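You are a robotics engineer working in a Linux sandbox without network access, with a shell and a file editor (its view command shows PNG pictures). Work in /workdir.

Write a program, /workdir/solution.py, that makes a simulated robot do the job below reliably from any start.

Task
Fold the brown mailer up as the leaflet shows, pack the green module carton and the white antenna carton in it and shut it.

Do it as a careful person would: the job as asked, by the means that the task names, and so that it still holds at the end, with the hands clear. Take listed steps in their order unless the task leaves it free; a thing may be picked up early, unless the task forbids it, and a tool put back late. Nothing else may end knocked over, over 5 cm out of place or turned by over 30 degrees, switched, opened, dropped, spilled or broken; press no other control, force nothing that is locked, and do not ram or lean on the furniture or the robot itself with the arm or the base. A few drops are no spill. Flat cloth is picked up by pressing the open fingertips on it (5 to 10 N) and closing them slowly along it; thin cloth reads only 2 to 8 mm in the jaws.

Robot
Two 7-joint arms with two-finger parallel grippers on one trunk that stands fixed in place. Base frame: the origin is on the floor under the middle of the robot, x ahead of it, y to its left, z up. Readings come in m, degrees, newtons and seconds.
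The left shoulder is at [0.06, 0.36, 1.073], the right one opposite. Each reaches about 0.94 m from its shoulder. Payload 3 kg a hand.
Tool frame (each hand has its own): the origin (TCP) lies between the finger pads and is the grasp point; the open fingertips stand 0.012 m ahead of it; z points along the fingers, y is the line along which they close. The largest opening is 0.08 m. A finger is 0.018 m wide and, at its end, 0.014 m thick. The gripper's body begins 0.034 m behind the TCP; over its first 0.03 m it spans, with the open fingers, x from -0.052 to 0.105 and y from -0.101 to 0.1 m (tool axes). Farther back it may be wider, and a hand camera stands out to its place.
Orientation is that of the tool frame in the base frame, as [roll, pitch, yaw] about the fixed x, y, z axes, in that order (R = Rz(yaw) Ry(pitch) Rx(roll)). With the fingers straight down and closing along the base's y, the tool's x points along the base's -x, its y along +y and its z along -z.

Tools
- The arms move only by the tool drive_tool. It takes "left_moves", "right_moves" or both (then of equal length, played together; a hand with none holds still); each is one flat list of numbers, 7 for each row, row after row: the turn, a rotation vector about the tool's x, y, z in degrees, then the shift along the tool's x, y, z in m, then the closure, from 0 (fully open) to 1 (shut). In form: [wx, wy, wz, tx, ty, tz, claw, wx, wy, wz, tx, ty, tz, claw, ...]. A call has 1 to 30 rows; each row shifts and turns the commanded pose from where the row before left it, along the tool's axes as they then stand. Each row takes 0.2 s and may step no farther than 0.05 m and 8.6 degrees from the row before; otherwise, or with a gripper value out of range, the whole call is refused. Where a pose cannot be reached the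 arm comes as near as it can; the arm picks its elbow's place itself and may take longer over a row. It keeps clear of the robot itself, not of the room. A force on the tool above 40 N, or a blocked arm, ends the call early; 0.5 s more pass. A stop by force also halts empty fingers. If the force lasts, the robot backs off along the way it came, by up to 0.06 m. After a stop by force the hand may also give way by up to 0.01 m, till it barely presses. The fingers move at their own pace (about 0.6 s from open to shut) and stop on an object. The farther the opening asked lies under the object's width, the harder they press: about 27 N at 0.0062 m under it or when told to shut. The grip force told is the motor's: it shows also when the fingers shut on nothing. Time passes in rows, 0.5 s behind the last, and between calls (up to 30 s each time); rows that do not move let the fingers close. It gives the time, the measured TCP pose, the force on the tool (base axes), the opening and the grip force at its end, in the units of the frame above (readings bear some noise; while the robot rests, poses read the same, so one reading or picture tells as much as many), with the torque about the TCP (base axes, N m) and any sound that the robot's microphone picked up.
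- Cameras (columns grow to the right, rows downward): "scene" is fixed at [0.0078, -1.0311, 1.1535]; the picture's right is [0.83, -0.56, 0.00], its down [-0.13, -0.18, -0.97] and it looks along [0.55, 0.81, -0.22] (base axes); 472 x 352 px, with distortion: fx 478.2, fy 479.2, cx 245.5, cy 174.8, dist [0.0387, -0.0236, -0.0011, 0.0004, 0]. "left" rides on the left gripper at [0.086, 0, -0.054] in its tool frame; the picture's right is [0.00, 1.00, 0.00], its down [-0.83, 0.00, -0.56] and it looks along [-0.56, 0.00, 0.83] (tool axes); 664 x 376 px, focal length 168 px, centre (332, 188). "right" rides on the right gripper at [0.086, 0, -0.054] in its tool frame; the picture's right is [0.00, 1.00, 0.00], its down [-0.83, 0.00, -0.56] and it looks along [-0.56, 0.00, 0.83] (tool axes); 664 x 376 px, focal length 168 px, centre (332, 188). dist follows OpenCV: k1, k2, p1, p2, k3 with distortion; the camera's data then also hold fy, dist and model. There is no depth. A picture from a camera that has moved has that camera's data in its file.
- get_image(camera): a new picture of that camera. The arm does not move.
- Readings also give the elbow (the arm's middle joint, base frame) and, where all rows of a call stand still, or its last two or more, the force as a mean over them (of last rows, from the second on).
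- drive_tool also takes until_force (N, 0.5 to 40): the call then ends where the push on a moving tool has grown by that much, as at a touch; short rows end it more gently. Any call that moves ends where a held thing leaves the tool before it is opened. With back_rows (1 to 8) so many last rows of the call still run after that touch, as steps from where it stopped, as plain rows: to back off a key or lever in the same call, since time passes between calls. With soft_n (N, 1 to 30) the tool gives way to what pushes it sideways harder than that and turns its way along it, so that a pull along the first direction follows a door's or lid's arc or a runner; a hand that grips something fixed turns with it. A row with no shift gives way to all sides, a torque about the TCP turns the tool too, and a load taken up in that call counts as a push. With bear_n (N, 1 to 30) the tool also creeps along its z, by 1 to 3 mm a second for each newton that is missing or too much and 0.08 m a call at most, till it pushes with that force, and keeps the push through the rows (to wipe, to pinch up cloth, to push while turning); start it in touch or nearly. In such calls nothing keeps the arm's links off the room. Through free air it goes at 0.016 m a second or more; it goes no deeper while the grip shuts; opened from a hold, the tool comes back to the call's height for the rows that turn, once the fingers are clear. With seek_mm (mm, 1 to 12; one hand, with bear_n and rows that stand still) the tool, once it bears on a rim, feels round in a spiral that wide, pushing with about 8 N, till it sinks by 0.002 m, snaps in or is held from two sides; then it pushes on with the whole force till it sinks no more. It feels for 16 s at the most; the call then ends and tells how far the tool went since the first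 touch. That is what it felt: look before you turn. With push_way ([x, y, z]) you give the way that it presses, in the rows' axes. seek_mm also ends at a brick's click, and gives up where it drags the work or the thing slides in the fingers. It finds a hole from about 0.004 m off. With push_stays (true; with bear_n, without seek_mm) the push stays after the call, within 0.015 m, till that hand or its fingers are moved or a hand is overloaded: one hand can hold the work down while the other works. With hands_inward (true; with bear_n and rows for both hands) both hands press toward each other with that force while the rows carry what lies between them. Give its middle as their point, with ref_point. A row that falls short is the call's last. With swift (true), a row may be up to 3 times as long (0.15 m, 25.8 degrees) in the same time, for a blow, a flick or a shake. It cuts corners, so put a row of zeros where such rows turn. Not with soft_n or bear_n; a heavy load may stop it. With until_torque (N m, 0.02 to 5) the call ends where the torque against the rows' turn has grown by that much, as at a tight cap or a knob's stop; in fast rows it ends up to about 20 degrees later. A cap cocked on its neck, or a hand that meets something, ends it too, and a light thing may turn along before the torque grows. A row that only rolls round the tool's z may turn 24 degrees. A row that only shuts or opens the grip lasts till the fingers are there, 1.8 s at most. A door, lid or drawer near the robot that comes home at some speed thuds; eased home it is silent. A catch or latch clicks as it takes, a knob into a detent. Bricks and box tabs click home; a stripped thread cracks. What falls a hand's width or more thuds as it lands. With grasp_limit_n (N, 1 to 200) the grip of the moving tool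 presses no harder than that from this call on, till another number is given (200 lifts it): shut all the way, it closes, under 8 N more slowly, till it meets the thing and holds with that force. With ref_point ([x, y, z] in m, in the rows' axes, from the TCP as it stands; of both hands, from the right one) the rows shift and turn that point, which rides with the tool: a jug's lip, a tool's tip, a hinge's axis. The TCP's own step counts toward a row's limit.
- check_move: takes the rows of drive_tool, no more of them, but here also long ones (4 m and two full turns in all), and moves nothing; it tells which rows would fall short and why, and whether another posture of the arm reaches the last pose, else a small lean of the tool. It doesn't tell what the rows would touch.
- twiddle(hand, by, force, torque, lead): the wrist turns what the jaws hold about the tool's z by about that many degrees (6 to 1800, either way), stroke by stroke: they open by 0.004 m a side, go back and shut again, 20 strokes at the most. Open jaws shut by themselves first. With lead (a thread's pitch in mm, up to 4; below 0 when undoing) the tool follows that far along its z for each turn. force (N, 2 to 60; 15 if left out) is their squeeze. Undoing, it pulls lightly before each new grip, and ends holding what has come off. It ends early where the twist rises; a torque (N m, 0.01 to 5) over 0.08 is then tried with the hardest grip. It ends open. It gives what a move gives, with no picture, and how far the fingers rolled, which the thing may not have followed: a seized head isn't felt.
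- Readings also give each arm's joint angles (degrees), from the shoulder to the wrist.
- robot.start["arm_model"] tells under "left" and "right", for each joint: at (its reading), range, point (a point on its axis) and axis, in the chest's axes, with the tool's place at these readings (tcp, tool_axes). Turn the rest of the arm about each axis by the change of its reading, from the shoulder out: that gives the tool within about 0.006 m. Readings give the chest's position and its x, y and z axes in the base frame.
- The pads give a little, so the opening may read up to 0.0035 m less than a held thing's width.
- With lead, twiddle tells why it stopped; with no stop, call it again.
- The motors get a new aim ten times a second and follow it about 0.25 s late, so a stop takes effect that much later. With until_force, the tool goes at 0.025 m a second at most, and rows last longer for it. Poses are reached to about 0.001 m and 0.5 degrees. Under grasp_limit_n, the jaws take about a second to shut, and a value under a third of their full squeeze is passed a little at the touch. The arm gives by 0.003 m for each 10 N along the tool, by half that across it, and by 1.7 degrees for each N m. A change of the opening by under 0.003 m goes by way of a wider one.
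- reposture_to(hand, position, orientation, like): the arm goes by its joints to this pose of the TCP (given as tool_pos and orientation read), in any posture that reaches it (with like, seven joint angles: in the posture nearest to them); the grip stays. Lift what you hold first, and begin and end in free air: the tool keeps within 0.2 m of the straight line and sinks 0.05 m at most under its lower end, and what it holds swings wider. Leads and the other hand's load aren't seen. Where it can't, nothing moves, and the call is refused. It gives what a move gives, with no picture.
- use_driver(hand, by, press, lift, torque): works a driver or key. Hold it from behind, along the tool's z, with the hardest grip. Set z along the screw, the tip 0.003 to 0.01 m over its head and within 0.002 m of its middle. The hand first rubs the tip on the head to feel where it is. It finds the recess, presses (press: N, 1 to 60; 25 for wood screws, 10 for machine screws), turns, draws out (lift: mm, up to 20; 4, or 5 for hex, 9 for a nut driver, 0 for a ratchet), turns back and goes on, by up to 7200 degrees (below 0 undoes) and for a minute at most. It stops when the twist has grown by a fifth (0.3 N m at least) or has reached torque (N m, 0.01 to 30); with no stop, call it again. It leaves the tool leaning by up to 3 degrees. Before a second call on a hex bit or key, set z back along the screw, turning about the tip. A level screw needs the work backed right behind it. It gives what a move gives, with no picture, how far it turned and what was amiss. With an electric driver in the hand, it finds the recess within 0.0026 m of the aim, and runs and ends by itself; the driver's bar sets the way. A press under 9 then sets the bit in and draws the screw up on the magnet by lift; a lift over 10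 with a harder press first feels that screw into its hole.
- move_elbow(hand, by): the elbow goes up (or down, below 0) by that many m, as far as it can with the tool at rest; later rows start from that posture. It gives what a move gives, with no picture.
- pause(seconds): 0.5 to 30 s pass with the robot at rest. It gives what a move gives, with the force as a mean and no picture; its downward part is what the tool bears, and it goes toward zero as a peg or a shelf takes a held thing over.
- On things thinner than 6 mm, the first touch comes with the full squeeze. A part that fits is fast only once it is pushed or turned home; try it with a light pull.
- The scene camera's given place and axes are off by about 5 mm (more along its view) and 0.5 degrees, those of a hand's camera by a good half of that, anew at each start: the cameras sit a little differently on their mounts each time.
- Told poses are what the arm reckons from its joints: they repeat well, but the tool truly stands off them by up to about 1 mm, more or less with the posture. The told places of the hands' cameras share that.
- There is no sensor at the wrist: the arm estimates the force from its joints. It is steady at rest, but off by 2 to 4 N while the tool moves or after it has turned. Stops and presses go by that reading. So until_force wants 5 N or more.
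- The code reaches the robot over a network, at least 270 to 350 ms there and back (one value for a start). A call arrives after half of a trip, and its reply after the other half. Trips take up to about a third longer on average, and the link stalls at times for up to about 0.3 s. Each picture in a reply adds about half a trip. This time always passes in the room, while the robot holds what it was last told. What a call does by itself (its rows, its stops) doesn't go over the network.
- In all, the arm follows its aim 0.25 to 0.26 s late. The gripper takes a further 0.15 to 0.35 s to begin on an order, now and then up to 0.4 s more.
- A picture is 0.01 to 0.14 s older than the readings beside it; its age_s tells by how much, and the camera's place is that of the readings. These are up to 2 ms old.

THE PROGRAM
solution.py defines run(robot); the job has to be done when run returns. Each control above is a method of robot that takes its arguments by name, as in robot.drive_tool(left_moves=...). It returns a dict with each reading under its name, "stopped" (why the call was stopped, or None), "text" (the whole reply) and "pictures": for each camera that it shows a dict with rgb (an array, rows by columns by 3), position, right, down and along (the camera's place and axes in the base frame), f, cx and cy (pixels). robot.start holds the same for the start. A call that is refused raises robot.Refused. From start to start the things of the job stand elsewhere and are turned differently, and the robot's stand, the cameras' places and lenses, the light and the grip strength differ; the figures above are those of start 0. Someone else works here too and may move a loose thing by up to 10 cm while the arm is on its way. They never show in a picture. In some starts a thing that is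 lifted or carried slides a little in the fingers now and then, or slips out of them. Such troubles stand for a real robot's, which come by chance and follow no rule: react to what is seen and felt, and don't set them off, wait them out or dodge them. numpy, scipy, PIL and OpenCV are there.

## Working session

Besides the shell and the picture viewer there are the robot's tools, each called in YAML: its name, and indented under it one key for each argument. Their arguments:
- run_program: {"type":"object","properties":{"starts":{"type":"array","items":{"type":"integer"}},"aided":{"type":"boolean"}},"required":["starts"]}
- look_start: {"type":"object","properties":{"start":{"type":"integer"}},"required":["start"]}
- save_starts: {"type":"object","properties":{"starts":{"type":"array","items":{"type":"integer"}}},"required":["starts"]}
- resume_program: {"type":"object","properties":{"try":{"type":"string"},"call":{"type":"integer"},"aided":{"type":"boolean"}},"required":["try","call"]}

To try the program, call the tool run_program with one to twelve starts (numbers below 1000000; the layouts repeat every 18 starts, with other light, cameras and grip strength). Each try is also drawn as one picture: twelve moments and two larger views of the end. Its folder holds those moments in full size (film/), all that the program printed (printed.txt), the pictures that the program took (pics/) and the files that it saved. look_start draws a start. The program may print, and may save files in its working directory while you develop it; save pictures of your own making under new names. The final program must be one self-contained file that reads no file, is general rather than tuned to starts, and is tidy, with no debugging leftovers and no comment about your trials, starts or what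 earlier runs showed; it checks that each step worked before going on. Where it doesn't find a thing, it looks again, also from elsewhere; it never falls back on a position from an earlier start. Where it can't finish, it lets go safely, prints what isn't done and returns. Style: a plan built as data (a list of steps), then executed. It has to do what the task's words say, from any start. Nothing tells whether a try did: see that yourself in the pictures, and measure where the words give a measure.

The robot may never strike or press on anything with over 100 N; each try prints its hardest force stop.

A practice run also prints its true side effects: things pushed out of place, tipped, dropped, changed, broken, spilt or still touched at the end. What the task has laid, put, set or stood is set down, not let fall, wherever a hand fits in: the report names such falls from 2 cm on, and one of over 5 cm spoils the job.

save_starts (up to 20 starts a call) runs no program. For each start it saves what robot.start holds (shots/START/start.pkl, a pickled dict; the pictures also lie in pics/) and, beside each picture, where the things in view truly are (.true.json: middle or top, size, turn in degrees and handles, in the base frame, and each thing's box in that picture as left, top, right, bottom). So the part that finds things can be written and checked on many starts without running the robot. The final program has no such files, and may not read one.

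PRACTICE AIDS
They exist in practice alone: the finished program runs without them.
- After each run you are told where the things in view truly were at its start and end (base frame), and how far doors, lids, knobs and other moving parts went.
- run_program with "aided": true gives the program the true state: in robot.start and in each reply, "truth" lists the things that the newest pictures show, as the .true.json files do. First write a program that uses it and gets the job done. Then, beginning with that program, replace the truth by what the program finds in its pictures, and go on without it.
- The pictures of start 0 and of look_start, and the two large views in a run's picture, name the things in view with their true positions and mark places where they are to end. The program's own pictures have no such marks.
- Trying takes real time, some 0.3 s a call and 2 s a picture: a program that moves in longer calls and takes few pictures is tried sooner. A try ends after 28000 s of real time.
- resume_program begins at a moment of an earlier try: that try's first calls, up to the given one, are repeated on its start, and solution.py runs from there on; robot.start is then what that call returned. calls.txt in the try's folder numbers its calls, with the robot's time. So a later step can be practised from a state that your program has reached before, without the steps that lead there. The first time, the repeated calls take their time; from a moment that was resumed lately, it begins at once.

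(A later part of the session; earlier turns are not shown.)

View /workdir/pics/m.png

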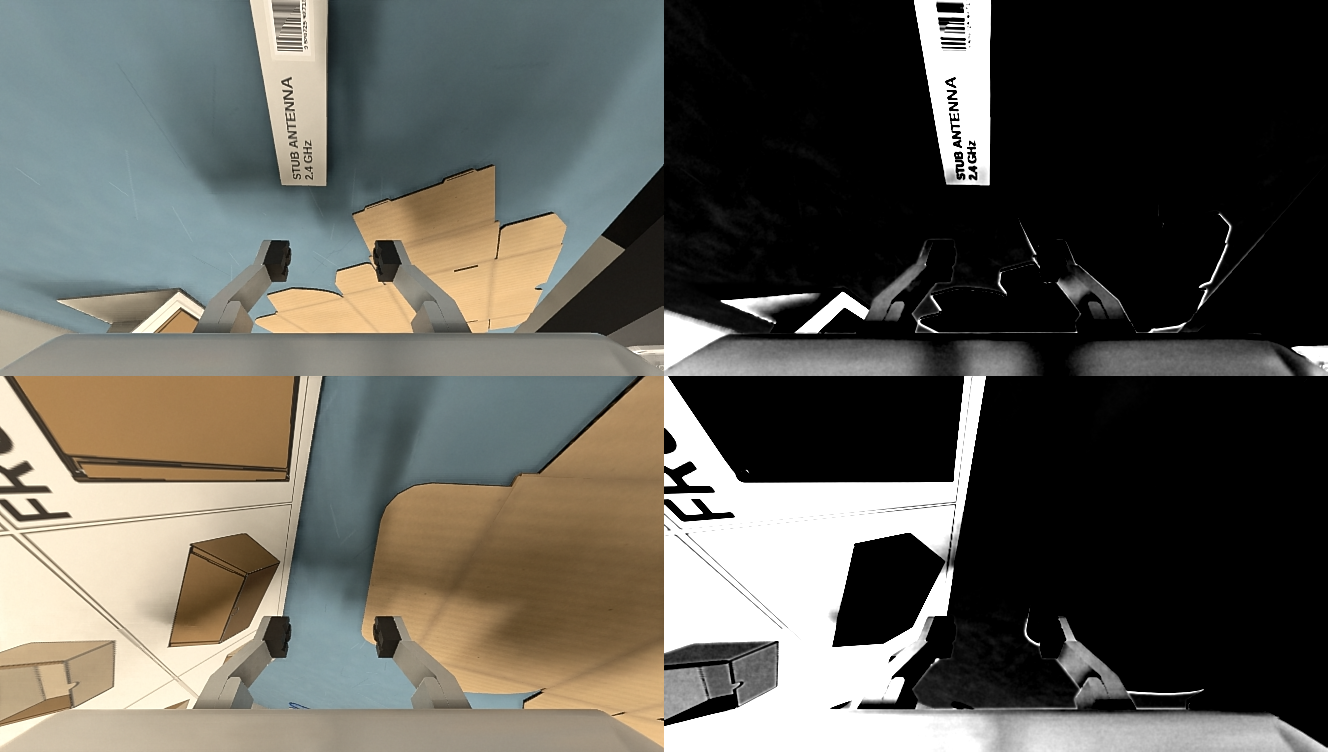

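```bash
cd /workdir && wc -l src/*.py && cat src/10_arms.py src/20_shape.py
```

```text
  176 src/10_arms.py
   85 src/20_shape.py
  217 src/30_eyes.py
   48 src/40_card.py
  626 src/50_job.py
   55 src/90_run.py
 1207 total
"""Fold the brown mailer, pack the two cartons and shut it.

Lengths are in mm and angles in degrees. The box frame has its origin on the table under
the middle of the mailer's floor, u to the right, v toward the lid and z up. A hand is +1
(right) or -1 (left). A way point is [x, y, z, yaw, lean x, lean y, opening]: the middle
between the fingertips, the turn about the fingers (at 0 the hand's camera is on the side of
the robot or of the box's front), the lean of the hand from upright, and the jaws' opening.
"""
import re
from collections import namedtuple

import cv2
import numpy as np
from scipy import ndimage, optimize, spatial
from scipy.spatial.transform import Rotation

HANDS = {1: "right", -1: "left"}
RIGHT, LEFT = 1, -1
TABLE = 740.0
TIP = 12.0
DOWN = np.diag([-1.0, 1.0, -1.0])


class Trouble(Exception):
    """A step did not work."""


def cos(angle):
    return np.cos(np.radians(angle))


def sin(angle):
    return np.sin(np.radians(angle))


def vec(*values):
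    return np.array(values, float)


def wrap(angle, about=0.0, period=360.0):
    return (angle - about + period / 2) % period - period / 2 + about


def turn(*rotation_vector):
    return cv2.Rodrigues(np.radians(vec(*rotation_vector)))[0]


def span(first, last, step=5.0):
    """Values from first to last, both included, at most a step apart."""
    return np.linspace(first, last, int(np.ceil(abs(last - first) / step)) + 1)


def tool_axes(way):
    return turn(-way[5], way[4], 0) @ turn(0, 0, way[3]) @ DOWN


def angles_of(axes):
    slant = np.hypot(*axes[:2, 2])
    lean = -axes[:2, 2] / max(slant, 1e-9) * np.degrees(np.arctan2(slant, -axes[2, 2]))
    upright = turn(-lean[1], lean[0], 0).T @ axes @ DOWN
    return np.r_[np.degrees(np.arctan2(upright[1, 0], upright[0, 0])), lean]


def mirrored(side, way):
    return vec(*way) * [side, 1, 1, side, side, 1, 1]


def mirrored_base(hand, way):
    return vec(*way) * [1, hand, 1, hand, 1, hand, 1]


def raised(way, by):
    return vec(*way) + [0, 0, by, 0, 0, 0, 0]


class Frame:
    """A frame on the table; its heading is the direction of its v axis."""

    def __init__(self, x, y, heading):
        self.origin = vec(x, y, TABLE)
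        self.heading = heading
        self.pose = vec(x, y, heading)
        self.axes = turn(0, 0, heading - 90)

    def point(self, points):
        return self.origin + np.asarray(points, float) @ self.axes.T

    def to_base(self, way):
        lean = self.axes[:2, :2] @ way[4:6]
        return np.r_[self.point(way[:3]), way[3] + self.heading, lean, way[6]]

    def to_local(self, way):
        lean = way[4:6] @ self.axes[:2, :2]
        return np.r_[(way[:3] - self.origin) @ self.axes, way[3] - self.heading, lean, way[6]]


class Arms:
    """Drives the hands through way points of the base frame."""

    def __init__(self, robot):
        self.robot = robot
        self.clicks = 0
        self.reading = robot.pause(seconds=0.5)
        self.aim = {hand: self.felt(hand) for hand in HANDS}

    def felt(self, hand):
        """The way point at which the hand really is."""
        name = HANDS[hand]
        axes = Rotation.from_euler("xyz", self.reading[name + "_orientation"], degrees=True).as_matrix()
        yaw, *lean = angles_of(axes)
        tip = 1000 * vec(*self.reading[name + "_tool_pos"]) + TIP * axes[:, 2]
        return np.r_[tip, wrap(yaw, 80 * hand), lean, 1000 * self.reading[name + "_grip_width"]]

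    @staticmethod
    def row(first, second):
        a, b = tool_axes(first), tool_axes(second)
        shift = second[:3] - TIP * b[:, 2] - first[:3] + TIP * a[:, 2]
        rotation = Rotation.from_matrix(a.T @ b).as_rotvec(degrees=True)
        return [*rotation, *(a.T @ shift / 1000), np.clip(1 - second[6] / 80, 0, 1)]

    def move(self, paths, step=40.0):
        """Play equally long lists of way points, one for each hand that moves."""
        dense = {hand: [self.aim[hand]] for hand in paths}
        for ways in zip(*paths.values()):
            legs = {}
            for hand, way in zip(paths, ways):
                legs[hand] = np.r_[way[:3], wrap(way[3], 80 * hand), way[4:]] - dense[hand][-1]
            count = int(np.ceil(max(
                max(np.linalg.norm(leg[:3]) / step, (abs(leg[3]) + np.hypot(*leg[4:6])) / 8, 0.5)
                for leg in legs.values())))
            for hand, leg in legs.items():
                dense[hand] += list(dense[hand][-1] + np.outer(np.arange(1, count + 1) / count, leg))
        total = len(next(iter(dense.values()))) - 1
        for first in range(0, total, 30):
            self.drive({hand: ways[first:first + 31] for hand, ways in dense.items()})

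    def drive(self, paths, patience=2):
        moves = {HANDS[hand] + "_moves": [float(x) for a, b in zip(ways, ways[1:]) for x in self.row(a, b)]
                 for hand, ways in paths.items()}
        self.reading = self.robot.drive_tool(**moves)
        self.clicks += self.reading["text"].count("click")
        for hand, ways in paths.items():
            self.aim[hand] = ways[-1]
        reasons = [line for line in self.reading["text"].split("\n") if "out of reach" in line]
        if self.reading["stopped"]:
            reasons.append(self.reading["stopped"])
        if any(np.linalg.norm((self.felt(hand) - self.aim[hand])[:6]) > 14 for hand in paths):
            reasons.append("a hand was held back")
        if not reasons:
            return
        wanted, self.aim = self.aim, {hand: np.r_[self.felt(hand)[:6], self.aim[hand][6]] for hand in HANDS}
        # Card that merely shifts between the jaws is reported as lost, too.
        shifted = re.search(r"row (\d+) \((\w+) hand\): the held thing left", reasons[0])
        if not (shifted and patience and self.reading[shifted[2] + "_grip_width"] > 0.001):
            raise Trouble(reasons[0])
        rows = range(int(shifted[1]), len(next(iter(paths.values()))))
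        self.drive({hand: [self.aim[hand]] + [paths[hand][row] if hand in paths else wanted[hand] for row in rows]
                    for hand in HANDS}, patience - 1)

    def settle(self, hand):
        """Take up the drift between the aim and a hand that is in free air."""
        self.aim[hand] = np.r_[self.felt(hand)[:3], self.aim[hand][3:]]

    def reposture(self, hand, way, like):
        """Go by the joints to a way point in free air, unless the arm already stands much like that."""
        name = HANDS[hand]
        there = np.linalg.norm(self.aim[hand][:3] - way[:3]) < 1
        if there and np.abs(vec(*self.reading[name + "_joint angles"]) - like).max() < 15:
            return
        axes = tool_axes(way)
        self.reading = self.robot.reposture_to(
            hand=name, position=((way[:3] - TIP * axes[:, 2]) / 1000).tolist(), like=list(like),
            orientation=Rotation.from_matrix(axes).as_euler("xyz", degrees=True).tolist())
        self.aim[hand] = np.r_[way[:6], self.aim[hand][6]]


# The mailer's creases and edges when it lies flat.
CARD = 3.0
FLOOR_U, FLOOR_V = 98.3, 61.5
WALL, LID, TUCK = 62.5, 119.5, 57.8
EAR_U, WING_U = 94.5, 87.0
OUTER, RIDGE, INNER = 63.1, 6.8, 59.3
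SIDE = OUTER + RIDGE + INNER
BLANK_MIDDLE, BLANK_RADIUS = 55.0, 257.0
RIM = CARD + OUTER
CARTONS = {"green": (72.0, 46.0, 18.0), "white": (96.0, 30.0, 18.0)}


def whole(*half):
    return [*half, *[(-u, v) for u, v in reversed(half)]]


def list_panels():
    """Each panel's parent, a point of its crease, the way out from there, and its outline."""
    lid_v, tuck_v, ridge_u = FLOOR_V + WALL, FLOOR_V + WALL + LID, FLOOR_U + OUTER
    inner_u = ridge_u + RIDGE
    panels = {
        "floor": (None, (0, 0), (0, 1), whole((FLOOR_U, -FLOOR_V), (FLOOR_U, FLOOR_V))),
        "front": ("floor", (0, -FLOOR_V), (0, -1), whole((EAR_U, -lid_v), (EAR_U, -FLOOR_V))),
        "back": ("floor", (0, FLOOR_V), (0, 1), whole((EAR_U, FLOOR_V), (EAR_U, lid_v))),
        "lid": ("back", (0, lid_v), (0, 1), whole((WING_U + 1, lid_v), (WING_U + 1, tuck_v))),
        "tuck": ("lid", (0, tuck_v), (0, 1), whole((83, tuck_v), (83, 282), (77.5, 296), (64, tuck_v + TUCK))),
    }
    ear = [(EAR_U, 64), (152.5, 64), (152.5, 107), (130, 119.3), (EAR_U, 122)]
    wing = [(WING_U, 126), (102.5, 132), (117, 142.5), (130, 158.5), (141, 177.5), (141.5, 219.5), (WING_U, 238)]
    end = [(228.7, -56), (228.7, -46), (232, -44), (232, -22), (228.7, -20)]
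    inner = [(inner_u, -59), *end, *[(u, -v) for u, v in reversed(end)], (inner_u, 59)]
    for side in HANDS:
        for name, parent, crease, outline in (
                ("front ear", "front", EAR_U, [(u, -v) for u, v in reversed(ear)]),
                ("back ear", "back", EAR_U, ear),
                ("wing", "lid", WING_U, wing),
                ("outer", "floor", FLOOR_U, [(FLOOR_U, -62), (ridge_u, -63), (ridge_u, 63), (FLOOR_U, 62)]),
                ("ridge", ("outer", side), ridge_u, [(ridge_u, -59), (inner_u, -59), (inner_u, 59), (ridge_u, 59)]),
                ("inner", ("ridge", side), inner_u, inner)):
            panels[name, side] = (parent, (side * crease, 0), (side, 0), [(side * u, v) for u, v in outline[::side]])
    return panels


class Shape:
    """Hinged slabs of one colour, known by spots along their edges. A pose is (x, y, heading)."""

    def __init__(self, colour, panels, thickness, pitch):
        self.colour, self.panels, self.thickness = colour, panels, thickness
        self.owners, spots = [], []
        for index, (*_, outline) in enumerate(panels.values()):
            corners = np.array(outline, float)
            for a, b in zip(corners, np.roll(corners, -1, 0)):
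                length = np.linalg.norm(b - a)
                along = (b - a) / length
                for distance in span(1, length - 1, pitch):
                    for face in (-1, 1):
                        self.owners.append(index)
                        spots.append([(*(a + distance * along), face * thickness / 2), (along[1], -along[0], 0), (0, 0, face)])
        self.owners, self.flat = np.array(self.owners), np.array(spots)

    def placements(self, pose, bends):
        """For each panel, the turn and shift that take it from the flat drawing to its place."""
        frame = Frame(*pose)
        placed = {None: (frame.axes, frame.point((0, 0, self.thickness / 2)))}
        for name, (parent, crease, outward, _) in self.panels.items():
            axes, origin = placed[parent]
            bend = turn(*bends.get(name, 0) * vec(outward[1], -outward[0], 0))
            crease = vec(*crease, 0)
            placed[name] = axes @ bend, origin + axes @ (crease - bend @ crease)
        return [placed[name] for name in self.panels]

    def spots(self, pose, bends):
        """The spots in the base frame, and the normals of the rim and the face that meet at each."""
        axes, origins = (np.array(part)[self.owners] for part in zip(*self.placements(pose, bends)))
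        points, rims, faces = np.einsum("nij,nkj->kni", axes, self.flat)
        return points + origins, rims, faces


PANELS = list_panels()
MAILER = Shape("brown", PANELS, CARD, 9)
CARTON_SHAPES = {
    colour: Shape(colour, {"body": (None, (0, 0), (0, 1), whole((wide / 2, -long / 2), (wide / 2, long / 2)))}, high, 4)
    for colour, (long, wide, high) in CARTONS.items()}
```

```bash
cd /workdir && cat src/30_eyes.py
```

```text
CAMERAS = ("left", "right", "scene")
CELL = 4.0
GRID = np.stack(np.meshgrid(np.arange(180, 1000, CELL), np.arange(-680, 680, CELL), [TABLE], indexing="ij"), -1)[:, :, 0]


def sample(image, pixels, outside=np.nan):
    """The image's values at pixels (column, row), of which there is a list or a table."""
    table = np.float32(pixels).reshape(len(pixels), -1, 2)
    return cv2.remap(image, table, None, cv2.INTER_LINEAR, borderValue=outside).reshape(pixels.shape[:-1])


def ramp(values, low, high):
    return np.float32(np.clip((values - low) / (high - low), 0, 1))


class Camera:
    """What is learnt about a camera: how it sees the table's colour and how it sits on its mount."""

    def __init__(self, play):
        self.play = play * vec(0.3, 0.3, 0.3, 3, 3, 3)
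        self.mount = np.zeros(6)
        self.cast = None


class View:
    """A picture, as maps from 0 to 1 of how much each pixel looks like the table or a thing."""

    def __init__(self, picture, camera):
        self.camera = camera
        self.focal, self.centre = vec(picture["f"], picture.get("fy", picture["f"])), vec(picture["cx"], picture["cy"])
        self.told = 1000 * vec(*picture["position"]), np.array([picture[key] for key in ("right", "down", "along")]).T
        rgb = np.float32(picture["rgb"])
        if "dist" in picture:
            lens = np.vstack([np.c_[np.diag(self.focal), self.centre], (0, 0, 1)])
            rgb = cv2.undistort(rgb, lens, vec(*picture["dist"]))
        red, green, blue = np.moveaxis(np.log(cv2.GaussianBlur(rgb, (0, 0), 0.7) + 4), -1, 0)
        warmth, tint = red - blue, green - (red + blue) / 2
        if camera.cast is None:
            bluest = warmth < np.percentile(warmth, 5) + 0.1
            camera.cast = np.median(warmth[bluest]), np.median(tint[bluest])
        warmth, tint = warmth - camera.cast[0], tint - camera.cast[1]
        self.table = ramp(np.hypot(warmth, 1.5 * tint), 0.2, 0.1)
        self.card = ramp(warmth, 0.5, 0.62)
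        self.maps = {"brown": np.float32(np.interp(warmth, [0, 0.8], [0, 1])), "green": ramp(tint, 0, 0.26),
                     "white": ramp(warmth, 0, 0.24) * ramp(warmth, 0.6, 0.48)}
        self.light = green - np.average(green, weights=self.table + 1e-6)

    def stand(self):
        position, axes = self.told
        return position + axes @ self.camera.mount[3:], axes @ turn(*self.camera.mount[:3])

    def project(self, points):
        """The pixels of points and the pixels per mm there; points too near fall far off the picture."""
        position, axes = self.stand()
        local = (points - position) @ axes
        depth = np.maximum(local[..., 2:], 10)
        pixels = np.where(depth > 10, self.centre - 0.5 + self.focal * local[..., :2] / depth, -9999)
        return pixels, self.focal[0] / depth[..., 0]

    def at(self, image, points, outside=0.0):
        return sample(image, self.project(points)[0], outside)

    def silhouette(self, shape, points):
        pixels = self.project(points)[0]
        mask = np.zeros(self.table.shape, np.uint8)
        for index in range(len(shape.panels)):
            own = pixels[(shape.owners == index) & (pixels[:, 0] > -9999)]
            if len(own) > 2:
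                cv2.fillConvexPoly(mask, cv2.convexHull(np.int32(8 * own)), 1, shift=3)
        return mask

    def edges(self, shape, spots, reach):
        """Which spots should be on the silhouette, the way out from them, and how far out it is seen."""
        points, rims, faces = spots
        pixels, scale = self.project(points)
        sight = self.stand()[0] - points
        along = self.project(points + np.cross(faces, rims))[0] - pixels
        normals = along[:, ::-1] * [1, -1] / (np.linalg.norm(along, axis=1, keepdims=True) + 1e-9)
        normals *= np.sign(np.sum(normals * (self.project(points + rims + faces)[0] - pixels), 1, keepdims=True))
        covered = sample(np.float32(self.silhouette(shape, points)), pixels[:, None] + normals[:, None] * [[2.5], [5]], 1)
        chosen = np.flatnonzero((np.sum(sight * rims, 1) * np.sum(sight * faces, 1) < 0) & (covered.max(1) < 0.2))
        if not len(chosen):
            return chosen, normals[chosen], np.zeros(0)
        offsets = np.outer(np.maximum(scale[chosen], 1), np.arange(-reach - 2, reach + 2.1, 0.5))
        profiles = sample(self.maps[shape.colour], pixels[chosen, None] + offsets[..., None] * normals[chosen, None])
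        windows = np.lib.stride_tricks.sliding_window_view(profiles, 9, axis=1)
        inner, outer = windows[..., 0], windows[..., -1]
        steepness = np.where((inner > 0.7) & (outer < np.minimum(inner - 0.25, 0.6)), windows[..., 3] - windows[..., 5], 0)
        rows, best = np.arange(len(chosen)), np.nan_to_num(steepness).argmax(1)
        drops = np.maximum(-np.diff(windows[rows, best]), 1e-6)
        seen = offsets[rows, best] + (offsets[:, 1] - offsets[:, 0]) * (drops @ np.arange(0.5, 8)) / drops.sum(1)
        return chosen, normals[chosen], np.where(steepness[rows, best] > 0.08, seen, np.nan)


def fit(views, shape, pose, bends, loose=(), cameras=()):
    """Fit a pose, the loose bends and the given cameras' mounts to the silhouettes' edges.

    Returns the pose, all bends and the share of the silhouette that is seen where it should be.
    """
    first = np.r_[pose, [bends[name] for name in loose], np.zeros(6 * len(cameras))]
    play = np.concatenate([[100, 100, 50], np.full(len(loose), 4.0), *[camera.play / 3 for camera in cameras]])

    def unpack(values):
        values = first + values * play
        for camera, mount in zip(cameras, values[3 + len(loose):].reshape(-1, 6)):
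            camera.mount = mount
        return values[:3], {**bends, **dict(zip(loose, values[3:]))}

    def misses(values, matches):
        points = shape.spots(*unpack(values))[0]
        return np.concatenate([(np.sum(view.project(points[chosen])[0] * normals, 1) - goals) / noise
                               for view, (chosen, normals, goals, noise) in zip(views, matches)])

    def costs(values, matches, slack):
        miss = np.nan_to_num(misses(values, matches))
        return np.r_[np.sign(miss) * slack * np.sqrt(np.log1p((miss / slack) ** 2)), values]

    values = np.zeros(len(first))
    for reach in (8, 5, 3, 2):
        spots, matches = shape.spots(*unpack(values)), []
        for view in views:
            chosen, normals, seen = view.edges(shape, spots, reach)
            pixels, scale = view.project(spots[0][chosen])
            matches.append((chosen, normals, np.sum(pixels * normals, 1) + seen, np.hypot(0.4, scale)))
        values = optimize.least_squares(costs, values, args=(matches, reach / 2), method="lm", max_nfev=200).x
    return *unpack(values), np.mean(np.r_[np.abs(misses(values, matches)) < 2, 0])


def search(views, bends, pose, reach, swing):
    """The pose, within reach and swing of the given one, at which the mailer covers the most card."""
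    shifts = np.stack(np.meshgrid(span(-reach, reach, 12), span(-reach, reach, 12), [0]), -1).reshape(-1, 1, 3)
    found = []
    for heading in pose[2] + span(-swing, swing, 5):
        points, rims, _ = MAILER.spots((*pose[:2], heading), bends)
        points = (points - 3 * rims)[::12] + shifts
        scores = sum(view.at(view.card - view.table, points).sum(1) for view in views)
        found.append((scores.max(), *(pose[:2] + shifts[scores.argmax(), 0, :2]), wrap(heading)))
    return vec(*max(found)[1:])


def scan(views, pose, bends, name):
    """The bend of one crease that explains the silhouettes best; where they don't tell, the given one."""
    gains = [view.card - view.table - 0.1 for view in views]

    def score(angle):
        points = MAILER.spots(pose, {**bends, name: angle})[0]
        explained = sum(gain[view.silhouette(MAILER, points) > 0].sum() / view.project(points.mean(0))[1] ** 2
                        for view, gain in zip(views, gains))
        return explained - 2 * abs(angle - bends[name])

    return max(np.r_[bends[name], np.arange(-40, 125, 5)], key=score)


def follow(views, pose, bends, doubtful):
    """The mailer's pose and bends now. Creases that are flat or latched square count as fixed."""
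    def settled(start):
        angles = dict(bends)
        for name in doubtful:
            angles[name] = scan(views, start, angles, name)
        return fit(views, MAILER, start, angles, [name for name in angles if name in doubtful or angles[name] not in (0, 90)])

    best = settled(pose)
    for enough, swing in ((0.5, 45), (0.3, 180)):
        if best[2] < enough:
            best = max(best, settled(search(views, bends, pose, 132, swing)), key=lambda found: found[2])
    if best[2] < 0.25:
        raise Trouble("the mailer is not seen as it should be")
    return best[:2]


def spot_carton(views, colour):
    """The pose of a carton that lies on the table in these views, or None."""
    length, width, height = CARTONS[colour]
    tops = [view.maps[colour] * (ramp(view.light, 0.05, 0.3) if colour == "white" else 1) for view in views]
    top = sum(view.at(image - view.table - view.card, GRID + [0, 0, height]) for view, image in zip(views, tops))
    ground = np.max([view.at(view.table + view.card, GRID) for view in views], 0)
    offsets = np.stack(np.mgrid[-18:19, -18:19], -1) * CELL
    headings, scores = np.arange(0, 180, 10), []
    for heading in headings:
        beyond = (np.abs(offsets @ turn(0, 0, heading)[:2, :2]) - [length / 2, width / 2]).max(-1)
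        inside, ring = (np.float32(mask / mask.sum()) for mask in (beyond < 0, (beyond > 5) & (beyond < 16)))
        scores.append(cv2.filter2D(top / len(views), -1, inside - ring) + cv2.filter2D(ground, -1, 2 * ring - inside))
    best, turned = np.max(scores, 0), headings[np.argmax(scores, 0)]
    peaks = sorted(zip(*np.nonzero(best == ndimage.maximum_filter(best, 25))), key=lambda cell: -best[cell])
    for cell in peaks[:3]:
        pose, _, share = fit(views, CARTON_SHAPES[colour], vec(*GRID[cell][:2], turned[cell]), {})
        if share > 0.5 and np.linalg.norm(pose[:2] - GRID[cell][:2]) < 15:
            return pose
    return None


def carton_among(view, places, colour):
    """Whether a good part of a carton's top is seen at these cells inside the mailer."""
    green = view.at(view.maps["green"], places)
    light = view.at(view.light, places)
    white = (1 - view.at(view.card, places, 1)) * (light > np.median(light) + 0.2)
    found = green > 0.6 if colour == "green" else (white > 0.5) & ~ndimage.binary_dilation(green > 0.6, iterations=2)
    return found.sum() * CELL ** 2 > 0.3 * np.prod(CARTONS[colour][:2])


def distances(places, points):
    """How far each place lies from the nearest of the points, seen from above."""
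    return spatial.cKDTree(points[:, :2]).query(places[..., :2])[0]


def room_on_table(views, things):
    """For each cell, how far it is to the table's edge or to anything but the given loose things."""
    free = np.uint8(sum(view.at(view.table, GRID) for view in views) > 0.9)
    for shape, pose in things:
        cells = (shape.spots(pose, {})[0] - GRID[0, 0])[:, 1::-1] / CELL
        for index in range(len(shape.panels)):
            outline = cv2.convexHull(np.int32(np.round(cells[shape.owners == index])))
            cv2.fillConvexPoly(free, outline, 1)
            cv2.polylines(free, [outline], True, 1, int(3 + 2 * shape.thickness / CELL))
    return CELL * ndimage.distance_transform_edt(np.pad(cv2.medianBlur(free, 3), 1))[1:-1, 1:-1]
```

```bash
cd /workdir && cat src/40_card.py && sed -n 1,330p src/50_job.py
```

```text
class Flap:
    """A flap's plane of motion: r runs outward from its crease, z up from the table."""

    def __init__(self, crease, outward, length):
        self.crease, self.outward, self.length = vec(*crease), vec(*outward), length
        self.yaw = np.degrees(np.arctan2(outward[0], -outward[1]))

    def way(self, r, z, lean=0.0, yaw=0.0, gap=0.0):
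        return np.r_[self.crease + r * self.outward, z, self.yaw + yaw, lean * self.outward, gap]

    def behind(self, angle, radius, aside=0.0):
        """A point of the flap's outside and the normal there; aside runs along u or v."""
        outward, along = np.r_[self.outward, 0], np.r_[np.abs(self.outward[::-1]), 0]
        return outside(np.r_[self.crease, CARD / 2] + aside * along, outward, vec(0, 0, 1), angle, radius)


def outside(hinge, flat, square, angle, radius):
    """A point and the normal on the outside of a panel that turns from flat toward square."""
    normal = sin(angle) * flat - cos(angle) * square
    return hinge + radius * (cos(angle) * flat + sin(angle) * square) + CARD / 2 * normal, normal


def box_axes(way):
    """The tool's axes at a way point of the box frame."""
    return tool_axes(way + [0, 0, 0, 90, 0, 0, 0])


def stance(axes):
    """The yaw and leans of the box frame's way point that has these axes."""
    return angles_of(axes) - [90, 0, 0]


def touching(spot, yaw, lean_u, lean_v):
    """The way point at which the shut fingertips touch a panel at a spot (point, normal)."""
    point, normal = spot
    way = vec(*point, yaw, lean_u, lean_v, 0)
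    axes = box_axes(way)
    way[:3] += normal * (np.abs(normal @ axes[:, :2]) @ [9, 14])
    return way


def blend(*keys, step=5.0):
    """Rows of numbers that run evenly through the keys, a step apart at most."""
    keys = np.array(keys, float)
    legs = [np.linspace(a, b, int(np.ceil(np.abs(b - a).max() / step)) + 1)[1:] for a, b in zip(keys, keys[1:])]
    return np.vstack([keys[0], *legs])


REST = (560, -300, TABLE + 170, 90, 0, -20, 80)
REST_POSTURE = (3, 8, 0, 136, 31, 41, -112)
OUTLOOKS = [(590, -190, TABLE + 150, 145, 0, 0, 80), (430, -230, TABLE + 250, 0, 0, 0, 80)]
FRONT_FLAP = Flap((58, -FLOOR_V), (0, -1), WALL)
BACK_FLAP = Flap((0, FLOOR_V), (0, 1), WALL)
SIDE_FLAP = Flap((FLOOR_U, 0), (1, 0), SIDE)
# Where parts of the hands come down near the table while they fold, in the box frame.
HANDS_ROOM = np.array([(u, v, 0) for v, far in ((-250, 90), (-180, 90), (-110, 290), (-15, 385), (15, 385), (100, 250))
                       for u in span(-far, far, 20)])


def shoulder(hand):
    return vec(60, -360 * hand)


class Job:
    def __init__(self, robot):
        self.robot = robot
        self.arms = Arms(robot)
        self.cameras = {name: Camera(2 if name == "scene" else 1) for name in CAMERAS}
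        self.box = self.work = self.room = None
        self.bends = {name: 0.0 for name in PANELS}
        self.cartons = {}
        self.holds = {}
        self.carried = {}

    # Looking.

    def look(self, *names):
        return [View(self.robot.get_image(camera=name)["pictures"][name], self.cameras[name]) for name in names or CAMERAS]

    def look_round(self):
        """Pictures of the whole table, taken by both hands from several sides."""
        views = []
        for way in OUTLOOKS:
            self.arms.move({hand: [mirrored_base(hand, way)] for hand in HANDS})
            views += self.look("left", "right")
        self.rest(LEFT, RIGHT)
        return views + self.look()

    def locate(self, *doubtful):
        """Look where the mailer is and how it is bent; tells how far it has moved."""
        before = self.box.pose
        pose, self.bends = follow(self.look(), before, self.bends, doubtful)
        self.box = Frame(*pose)
        return np.linalg.norm((pose - before) * [1, 1, 2])

    def expect(self, name, likely, least, most=125):
        self.bends[name] = likely
        self.locate(name)
        if not least <= self.bends[name] <= most:
            raise Trouble(f"the panel stands at {self.bends[name]:.0f} degrees")

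    # Moves in the box frame.

    def go(self, hand, *ways, step=40.0):
        self.go_both({hand: ways}, step)

    def go_both(self, paths, step=40.0):
        self.arms.move({hand: [self.box.to_base(vec(*way)) for way in ways] for hand, ways in paths.items()}, step)

    def aim(self, hand):
        return self.box.to_local(self.arms.aim[hand])

    def felt(self, hand):
        return self.box.to_local(self.arms.felt(hand))

    def approach(self, ways):
        """Go to way points beside the mailer and follow it, should it have been moved meanwhile."""
        for _ in range(2):
            self.go_both({hand: [way] for hand, way in ways.items()})
            if self.holds or self.locate() < 8:
                return
        raise Trouble("the mailer does not stay in its place")

    def hop(self, hand, way, height=110.0):
        """Go up, across and down to a way point."""
        up, over = self.aim(hand), vec(*way)
        over[2] = max(over[2] + 14, height)
        if up[2] < height:
            self.go(hand, raised(up, height - up[2]))
        self.approach({hand: over})
        self.go(hand, raised(way, 14), raised(way, 4), way)
        self.arms.settle(hand)

    def shift(self, hand, u=0.0, v=0.0, z=0.0, step=40.0):
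        self.go(hand, self.aim(hand) + [u, v, z, 0, 0, 0, 0], step=step)

    def grip(self, hand, gap):
        self.arms.move({hand: [np.r_[self.arms.aim[hand][:6], gap]]})
        return self.arms.felt(hand)[6]

    def seize(self, hand, width, what):
        if not -3.5 < self.grip(hand, 0) - width < 3 or self.arms.felt(hand)[6] < 1:
            raise Trouble(f"the {what} is not in the jaws")

    def let_go(self, hand, gap=60.0, back=45.0):
        self.grip(hand, gap)
        way = self.arms.aim[hand].copy()
        way[:3] -= back * tool_axes(way)[:, 2]
        self.arms.move({hand: [way]}, 15)
        self.holds.pop(hand, None)

    def gate(self, hand, way):
        """The way point by which a hand passes the upright lid on its way in or out."""
        return np.r_[210 * hand, np.clip(way[1], -62, -20), 110, way[3:5], 0, way[6]]

    def rest(self, *hands):
        """Take hands off the mailer and out to their own sides, from where their cameras see the work."""
        paths = {}
        for hand in hands:
            if self.holds.get(hand) == "flat":
                self.shift(hand, z=15, step=6)
            elif hand in self.holds:
                self.let_go(hand, 46)
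            self.holds.pop(hand, None)
            up, way = self.arms.aim[hand].copy(), mirrored_base(hand, REST)
            if np.abs(up - way).max() > 1:
                up[2] = max(up[2], TABLE + 110)
                local = self.box and self.box.to_local(up)
                inside = self.bends["back"] > 60 and local[0] * hand < 180 and local[1] < 30
                paths[hand] = [up, self.box.to_base(self.gate(hand, local)) if inside else up, way]
        if paths:
            self.arms.move(paths)
        for hand in paths:
            self.arms.reposture(hand, paths[hand][-1], REST_POSTURE)

    def recover(self, doubtful, holder_first):
        """Set down what is carried, let go of the mailer, draw back and look again."""
        if self.box is None:
            return
        for hand, grasp in list(self.carried.items()):
            if self.arms.felt(hand)[6] > 12:
                self.shift(hand, z=max(100 - self.aim(hand)[2], 0), step=15)
                self.arms.move({hand: [raised(grasp, 95)]}, 20)
                self.set_down(hand, self.box.to_local(grasp))
            self.carried.pop(hand, None)
        for hand in sorted(HANDS, key=lambda hand: hand in self.holds, reverse=holder_first):
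            if np.hypot(*self.aim(hand)[:2]) < 260 and hand not in self.holds:
                gap = self.arms.aim[hand][6]
                self.let_go(hand, 30 if self.grip(hand, gap) > gap + 1 else gap)
            self.rest(hand)
        self.locate(*doubtful)

    # Holding the mailer.

    def press(self, hand, u, v, yaw, lean_u, lean_v, depth, gap=0.0):
        """Hold the blank down with the fingertips."""
        way = touching((vec(u, v, CARD), vec(0, 0, 1)), yaw, lean_u, lean_v) + [0, 0, 0, 0, 0, 0, gap]
        self.hop(hand, raised(way, 8), 50)
        self.holds[hand] = "flat"
        self.go(hand, raised(way, -depth), step=2)

    def hold_flat(self, hand):
        """Press the side wall, while it still lies flat, on the table."""
        if self.holds.get(hand) != "flat":
            self.rest(hand)
            self.press(hand, 190 * hand, 0, 90 * hand, 22 * hand, 0, depth=8, gap=66)
        self.rest(-hand)

    def hold_wall(self, hand, wall):
        """Pinch the front wall, which sets it upright, or the finished side wall, and bear on it."""
        way, width, short = {"front wall": ((50, -FLOOR_V, 45, 90, 30, 0, 30), CARD, 8),
                             "side wall": ((95, -38, 47, 0, 0, -8, 30), RIDGE + CARD, 0)}[wall]
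        if self.holds.get(hand) != wall:
            self.rest(LEFT, RIGHT)
            self.go(hand, self.gate(hand, mirrored(hand, way)))
            self.hop(hand, mirrored(hand, way) + [0, -short, 0, 0, 0, 0, 30], 85)
            self.holds[hand] = wall
            self.go(hand, mirrored(hand, way), step=4)
            self.seize(hand, width, wall)
            self.shift(hand, z=-5, step=2)

    # Handling the cartons.

    def find_carton(self, colour):
        """Look for a carton from where the hands rest and then from higher up on either side."""
        pose = spot_carton(self.look(), colour)
        for hand in sorted(HANDS, key=lambda hand: hand * self.cartons[colour][1]):
            if pose is None:
                self.arms.move({hand: [mirrored_base(hand, (450, -330, TABLE + 220, 0, 0, 0, 80))]})
                pose = spot_carton(self.look(HANDS[hand]), colour)
                self.rest(hand)
        return pose

    def pick(self, colour, pose):
        """Take a carton up by its long sides; tells with which hand."""
        hand, width = RIGHT if pose[1] < 0 else LEFT, CARTONS[colour][1]

        def grasping(x, y, heading):
            away = vec(x, y) - shoulder(hand)
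            lean = -away / np.linalg.norm(away) * np.clip((np.linalg.norm(away) - 750) / 4, 0, 24)
            return vec(x, y, TABLE + 6, wrap(heading, 50 * hand, 180), *lean, width + 22)

        self.arms.move({hand: [raised(grasping(*pose), 100)]})
        for _ in range(4):
            self.arms.move({hand: [raised(grasping(*pose), 40)]}, 25)
            before, pose = pose, spot_carton(self.look(HANDS[hand]), colour)
            if pose is None:
                raise Trouble(f"the {colour} carton is no longer under the hand")
            if np.linalg.norm(pose[:2] - before[:2]) < 6 and abs(wrap(pose[2] - before[2], 0, 180)) < 8:
                break
        grasp = grasping(*pose)
        grasp[3] = wrap(grasp[3], self.arms.aim[hand][3], 180)
        self.arms.settle(hand)
        self.arms.move({hand: [raised(grasp, 20), grasp]}, 7)
        self.seize(hand, width, f"{colour} carton")
        self.carried[hand] = np.r_[grasp[:6], 0]
        self.shift(hand, z=18, step=9)
        return hand

    def set_down(self, hand, place):
        """Lower the carried carton till it stands, open the jaws and rise."""
        self.go(hand, raised(place, 36), raised(place, 24), step=15)
        self.arms.settle(hand)
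        for height in (16, 10, 5, 1, -1.5):
            self.go(hand, raised(place, height), step=2)
            if self.felt(hand)[2] - self.aim(hand)[2] > 2:
                break
        width = self.felt(hand)[6]
        self.grip(hand, width + 12)
        del self.carried[hand]
        self.shift(hand, z=100, step=15)
        if width < 12:
            raise Trouble("the carton has slipped out of the jaws")

    def is_packed(self, colour, hand):
        """Look into the mailer from above."""
        self.go(hand, (20 * hand, 0, 115, 0, 0, 0, 80))
        view, = self.look(HANDS[hand])
        floor = np.stack(np.meshgrid(span(-84, 84, CELL), span(-52, 56, CELL), [CARD + CARTONS[colour][2]]), -1)[:, :, 0]
        self.shift(hand, u=260 * hand)
        self.rest(hand)
        return carton_among(view, self.box.point(floor), colour)

    # The steps.

    def survey(self):
        self.rest(LEFT, RIGHT)
        views = self.look_round()
        pose = fit(views, MAILER, search(views[2:], self.bends, vec(560, 0, 0), 288, 180), self.bends)[0]
        pose, _, share = fit(views, MAILER, pose, self.bends, cameras=list(self.cameras.values()))
        self.cartons = {colour: spot_carton(views, colour) for colour in CARTONS}
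        if share < 0.6 or any(found is None for found in self.cartons.values()):
            for camera in self.cameras.values():
                camera.mount = np.zeros(6)
            raise Trouble("the mailer or a carton is not seen")
        self.box = Frame(*pose)
        self.room = room_on_table(views[:-1], [(MAILER, pose), *zip(CARTON_SHAPES.values(), self.cartons.values())])
        behind = GRID[(self.room == 0) & (GRID[..., 0] > 600)]
        places = np.c_[np.arange(470, 410, -5) + BLANK_MIDDLE, np.zeros(12)]
        roomy = np.r_[distances(places[:-1], behind) > BLANK_RADIUS + 12, True]
        self.work = Frame(places[roomy][0, 0] - BLANK_MIDDLE, 0, 0)

    def slide_path(self, heading):
        """Frames that take the blank's middle to the work place and then turn it to the heading."""
        first, last = (frame.point((0, BLANK_MIDDLE, 0))[:2] for frame in (self.box, self.work))
        keys = (*first, wrap(self.box.heading)), (*last, wrap(self.box.heading)), (*last, heading)
        return [Frame(x - BLANK_MIDDLE * cos(a), y - BLANK_MIDDLE * sin(a), a) for x, y, a in blend(*np.array(keys) * [1, 1, 2.5], step=9) / [1, 1, 2.5]]

    def clear_room(self):
        """Set cartons aside that lie where the blank or the hands have to pass."""
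        frames = self.slide_path(0) if self.bends["front"] < 10 else [self.box]
        busy = np.vstack([MAILER.spots(frame.pose, self.bends)[0][::4] for frame in frames] + [frames[-1].point(HANDS_ROOM)])
        views = self.look()
        for colour in CARTONS:
            pose = spot_carton(views, colour)
            if pose is None and distances(self.cartons[colour], busy) < 58:
                pose = self.find_carton(colour)
            if pose is None:
                continue
            self.cartons[colour] = pose
            if distances(pose, busy) > 58:
                continue
            others = np.array([other for name, other in self.cartons.items() if name != colour])
            reach = np.linalg.norm(GRID[..., :2] - shoulder(RIGHT if pose[1] < 0 else LEFT), axis=-1)
            spare = np.min([distances(GRID, busy) - 60, self.room - 56, distances(GRID, others) - 120, 740 - reach, reach - 330], 0)
            merit = np.minimum(spare, 15) - np.linalg.norm(GRID[..., :2] - pose[:2], axis=-1) / 30
            x, y, _ = GRID[np.unravel_index(merit.argmax(), merit.shape)]
            hand = self.pick(colour, pose)
            place = vec(x, y, TABLE + 6, 0, 0, 0, 0)
            self.arms.move({hand: [raised(place, 18)]}, 20)
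            self.set_down(hand, self.box.to_local(place))
            self.cartons[colour] = vec(x, y, 0)
            self.rest(hand)

    def slide(self, height):
        """Move the blank with a fingertip in either notch between ear and wing; tells if they got there."""
        heading, before = wrap(self.box.heading), self.box.origin
        # The blank lags a few degrees behind the fingers.
        side, goal = (1, -np.clip(heading, -3.5, 3.5)) if abs(heading) < 100 else (-1, 86 * np.sign(heading))
        wide, loose = ({hand: mirrored(side * hand, (u, v, height, 90, 0, 0, 0)) for hand in HANDS}
                       for u, v in ((146, 139), (136, 137)))
        self.approach({hand: raised(wide[hand], 60) for hand in HANDS})
        if np.linalg.norm(self.box.origin - before) > 15:
            raise Trouble("the blank has been moved")
        self.go_both({hand: [raised(wide[hand], 16), raised(wide[hand], 5)] for hand in HANDS})
        for hand in HANDS:
            self.arms.settle(hand)
        frames, arrived = self.slide_path(goal), True
        try:
            self.go_both({hand: [wide[hand], loose[hand]] for hand in HANDS}, 2)
            self.arms.move({hand: [frame.to_base(loose[hand]) for frame in frames] for hand in HANDS})
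        except Trouble:
            arrived = False
        self.box = min(frames, key=lambda frame: sum(
            np.linalg.norm((frame.to_base(loose[hand]) - self.arms.aim[hand])[:3]) for hand in HANDS))
        self.go_both({hand: [raised(loose[hand], 1), raised(wide[hand], 12), raised(wide[hand], 40)] for hand in HANDS}, 8)
        self.rest(LEFT, RIGHT)
        self.locate()
        return arrived

    def square_up(self):
        """Slide the blank to the work place; fingertips that catch on the table go higher the next time."""
        height = CARD / 2
        for _ in range(7):
            if abs(wrap(self.box.heading)) < 5 and np.all(np.abs(self.box.pose - self.work.pose)[:2] < (14, 25)):
                return
            height = np.clip(height + (-0.3 if self.slide(height) else 0.4), 0.8, 2.4)
        raise Trouble("the blank does not follow the fingers")

    def lift_edge(self, hand, flap, hold):
        """Lift a flat flap by friction on its edge, so that it stays a little off the table."""
        length = flap.length

        def corner(r, z):
            return flap.way(r + 9, z + 0.3, -2)

        def stuck():
            return ((self.felt(hand) - self.aim(hand))[:2]) @ flap.outward
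```

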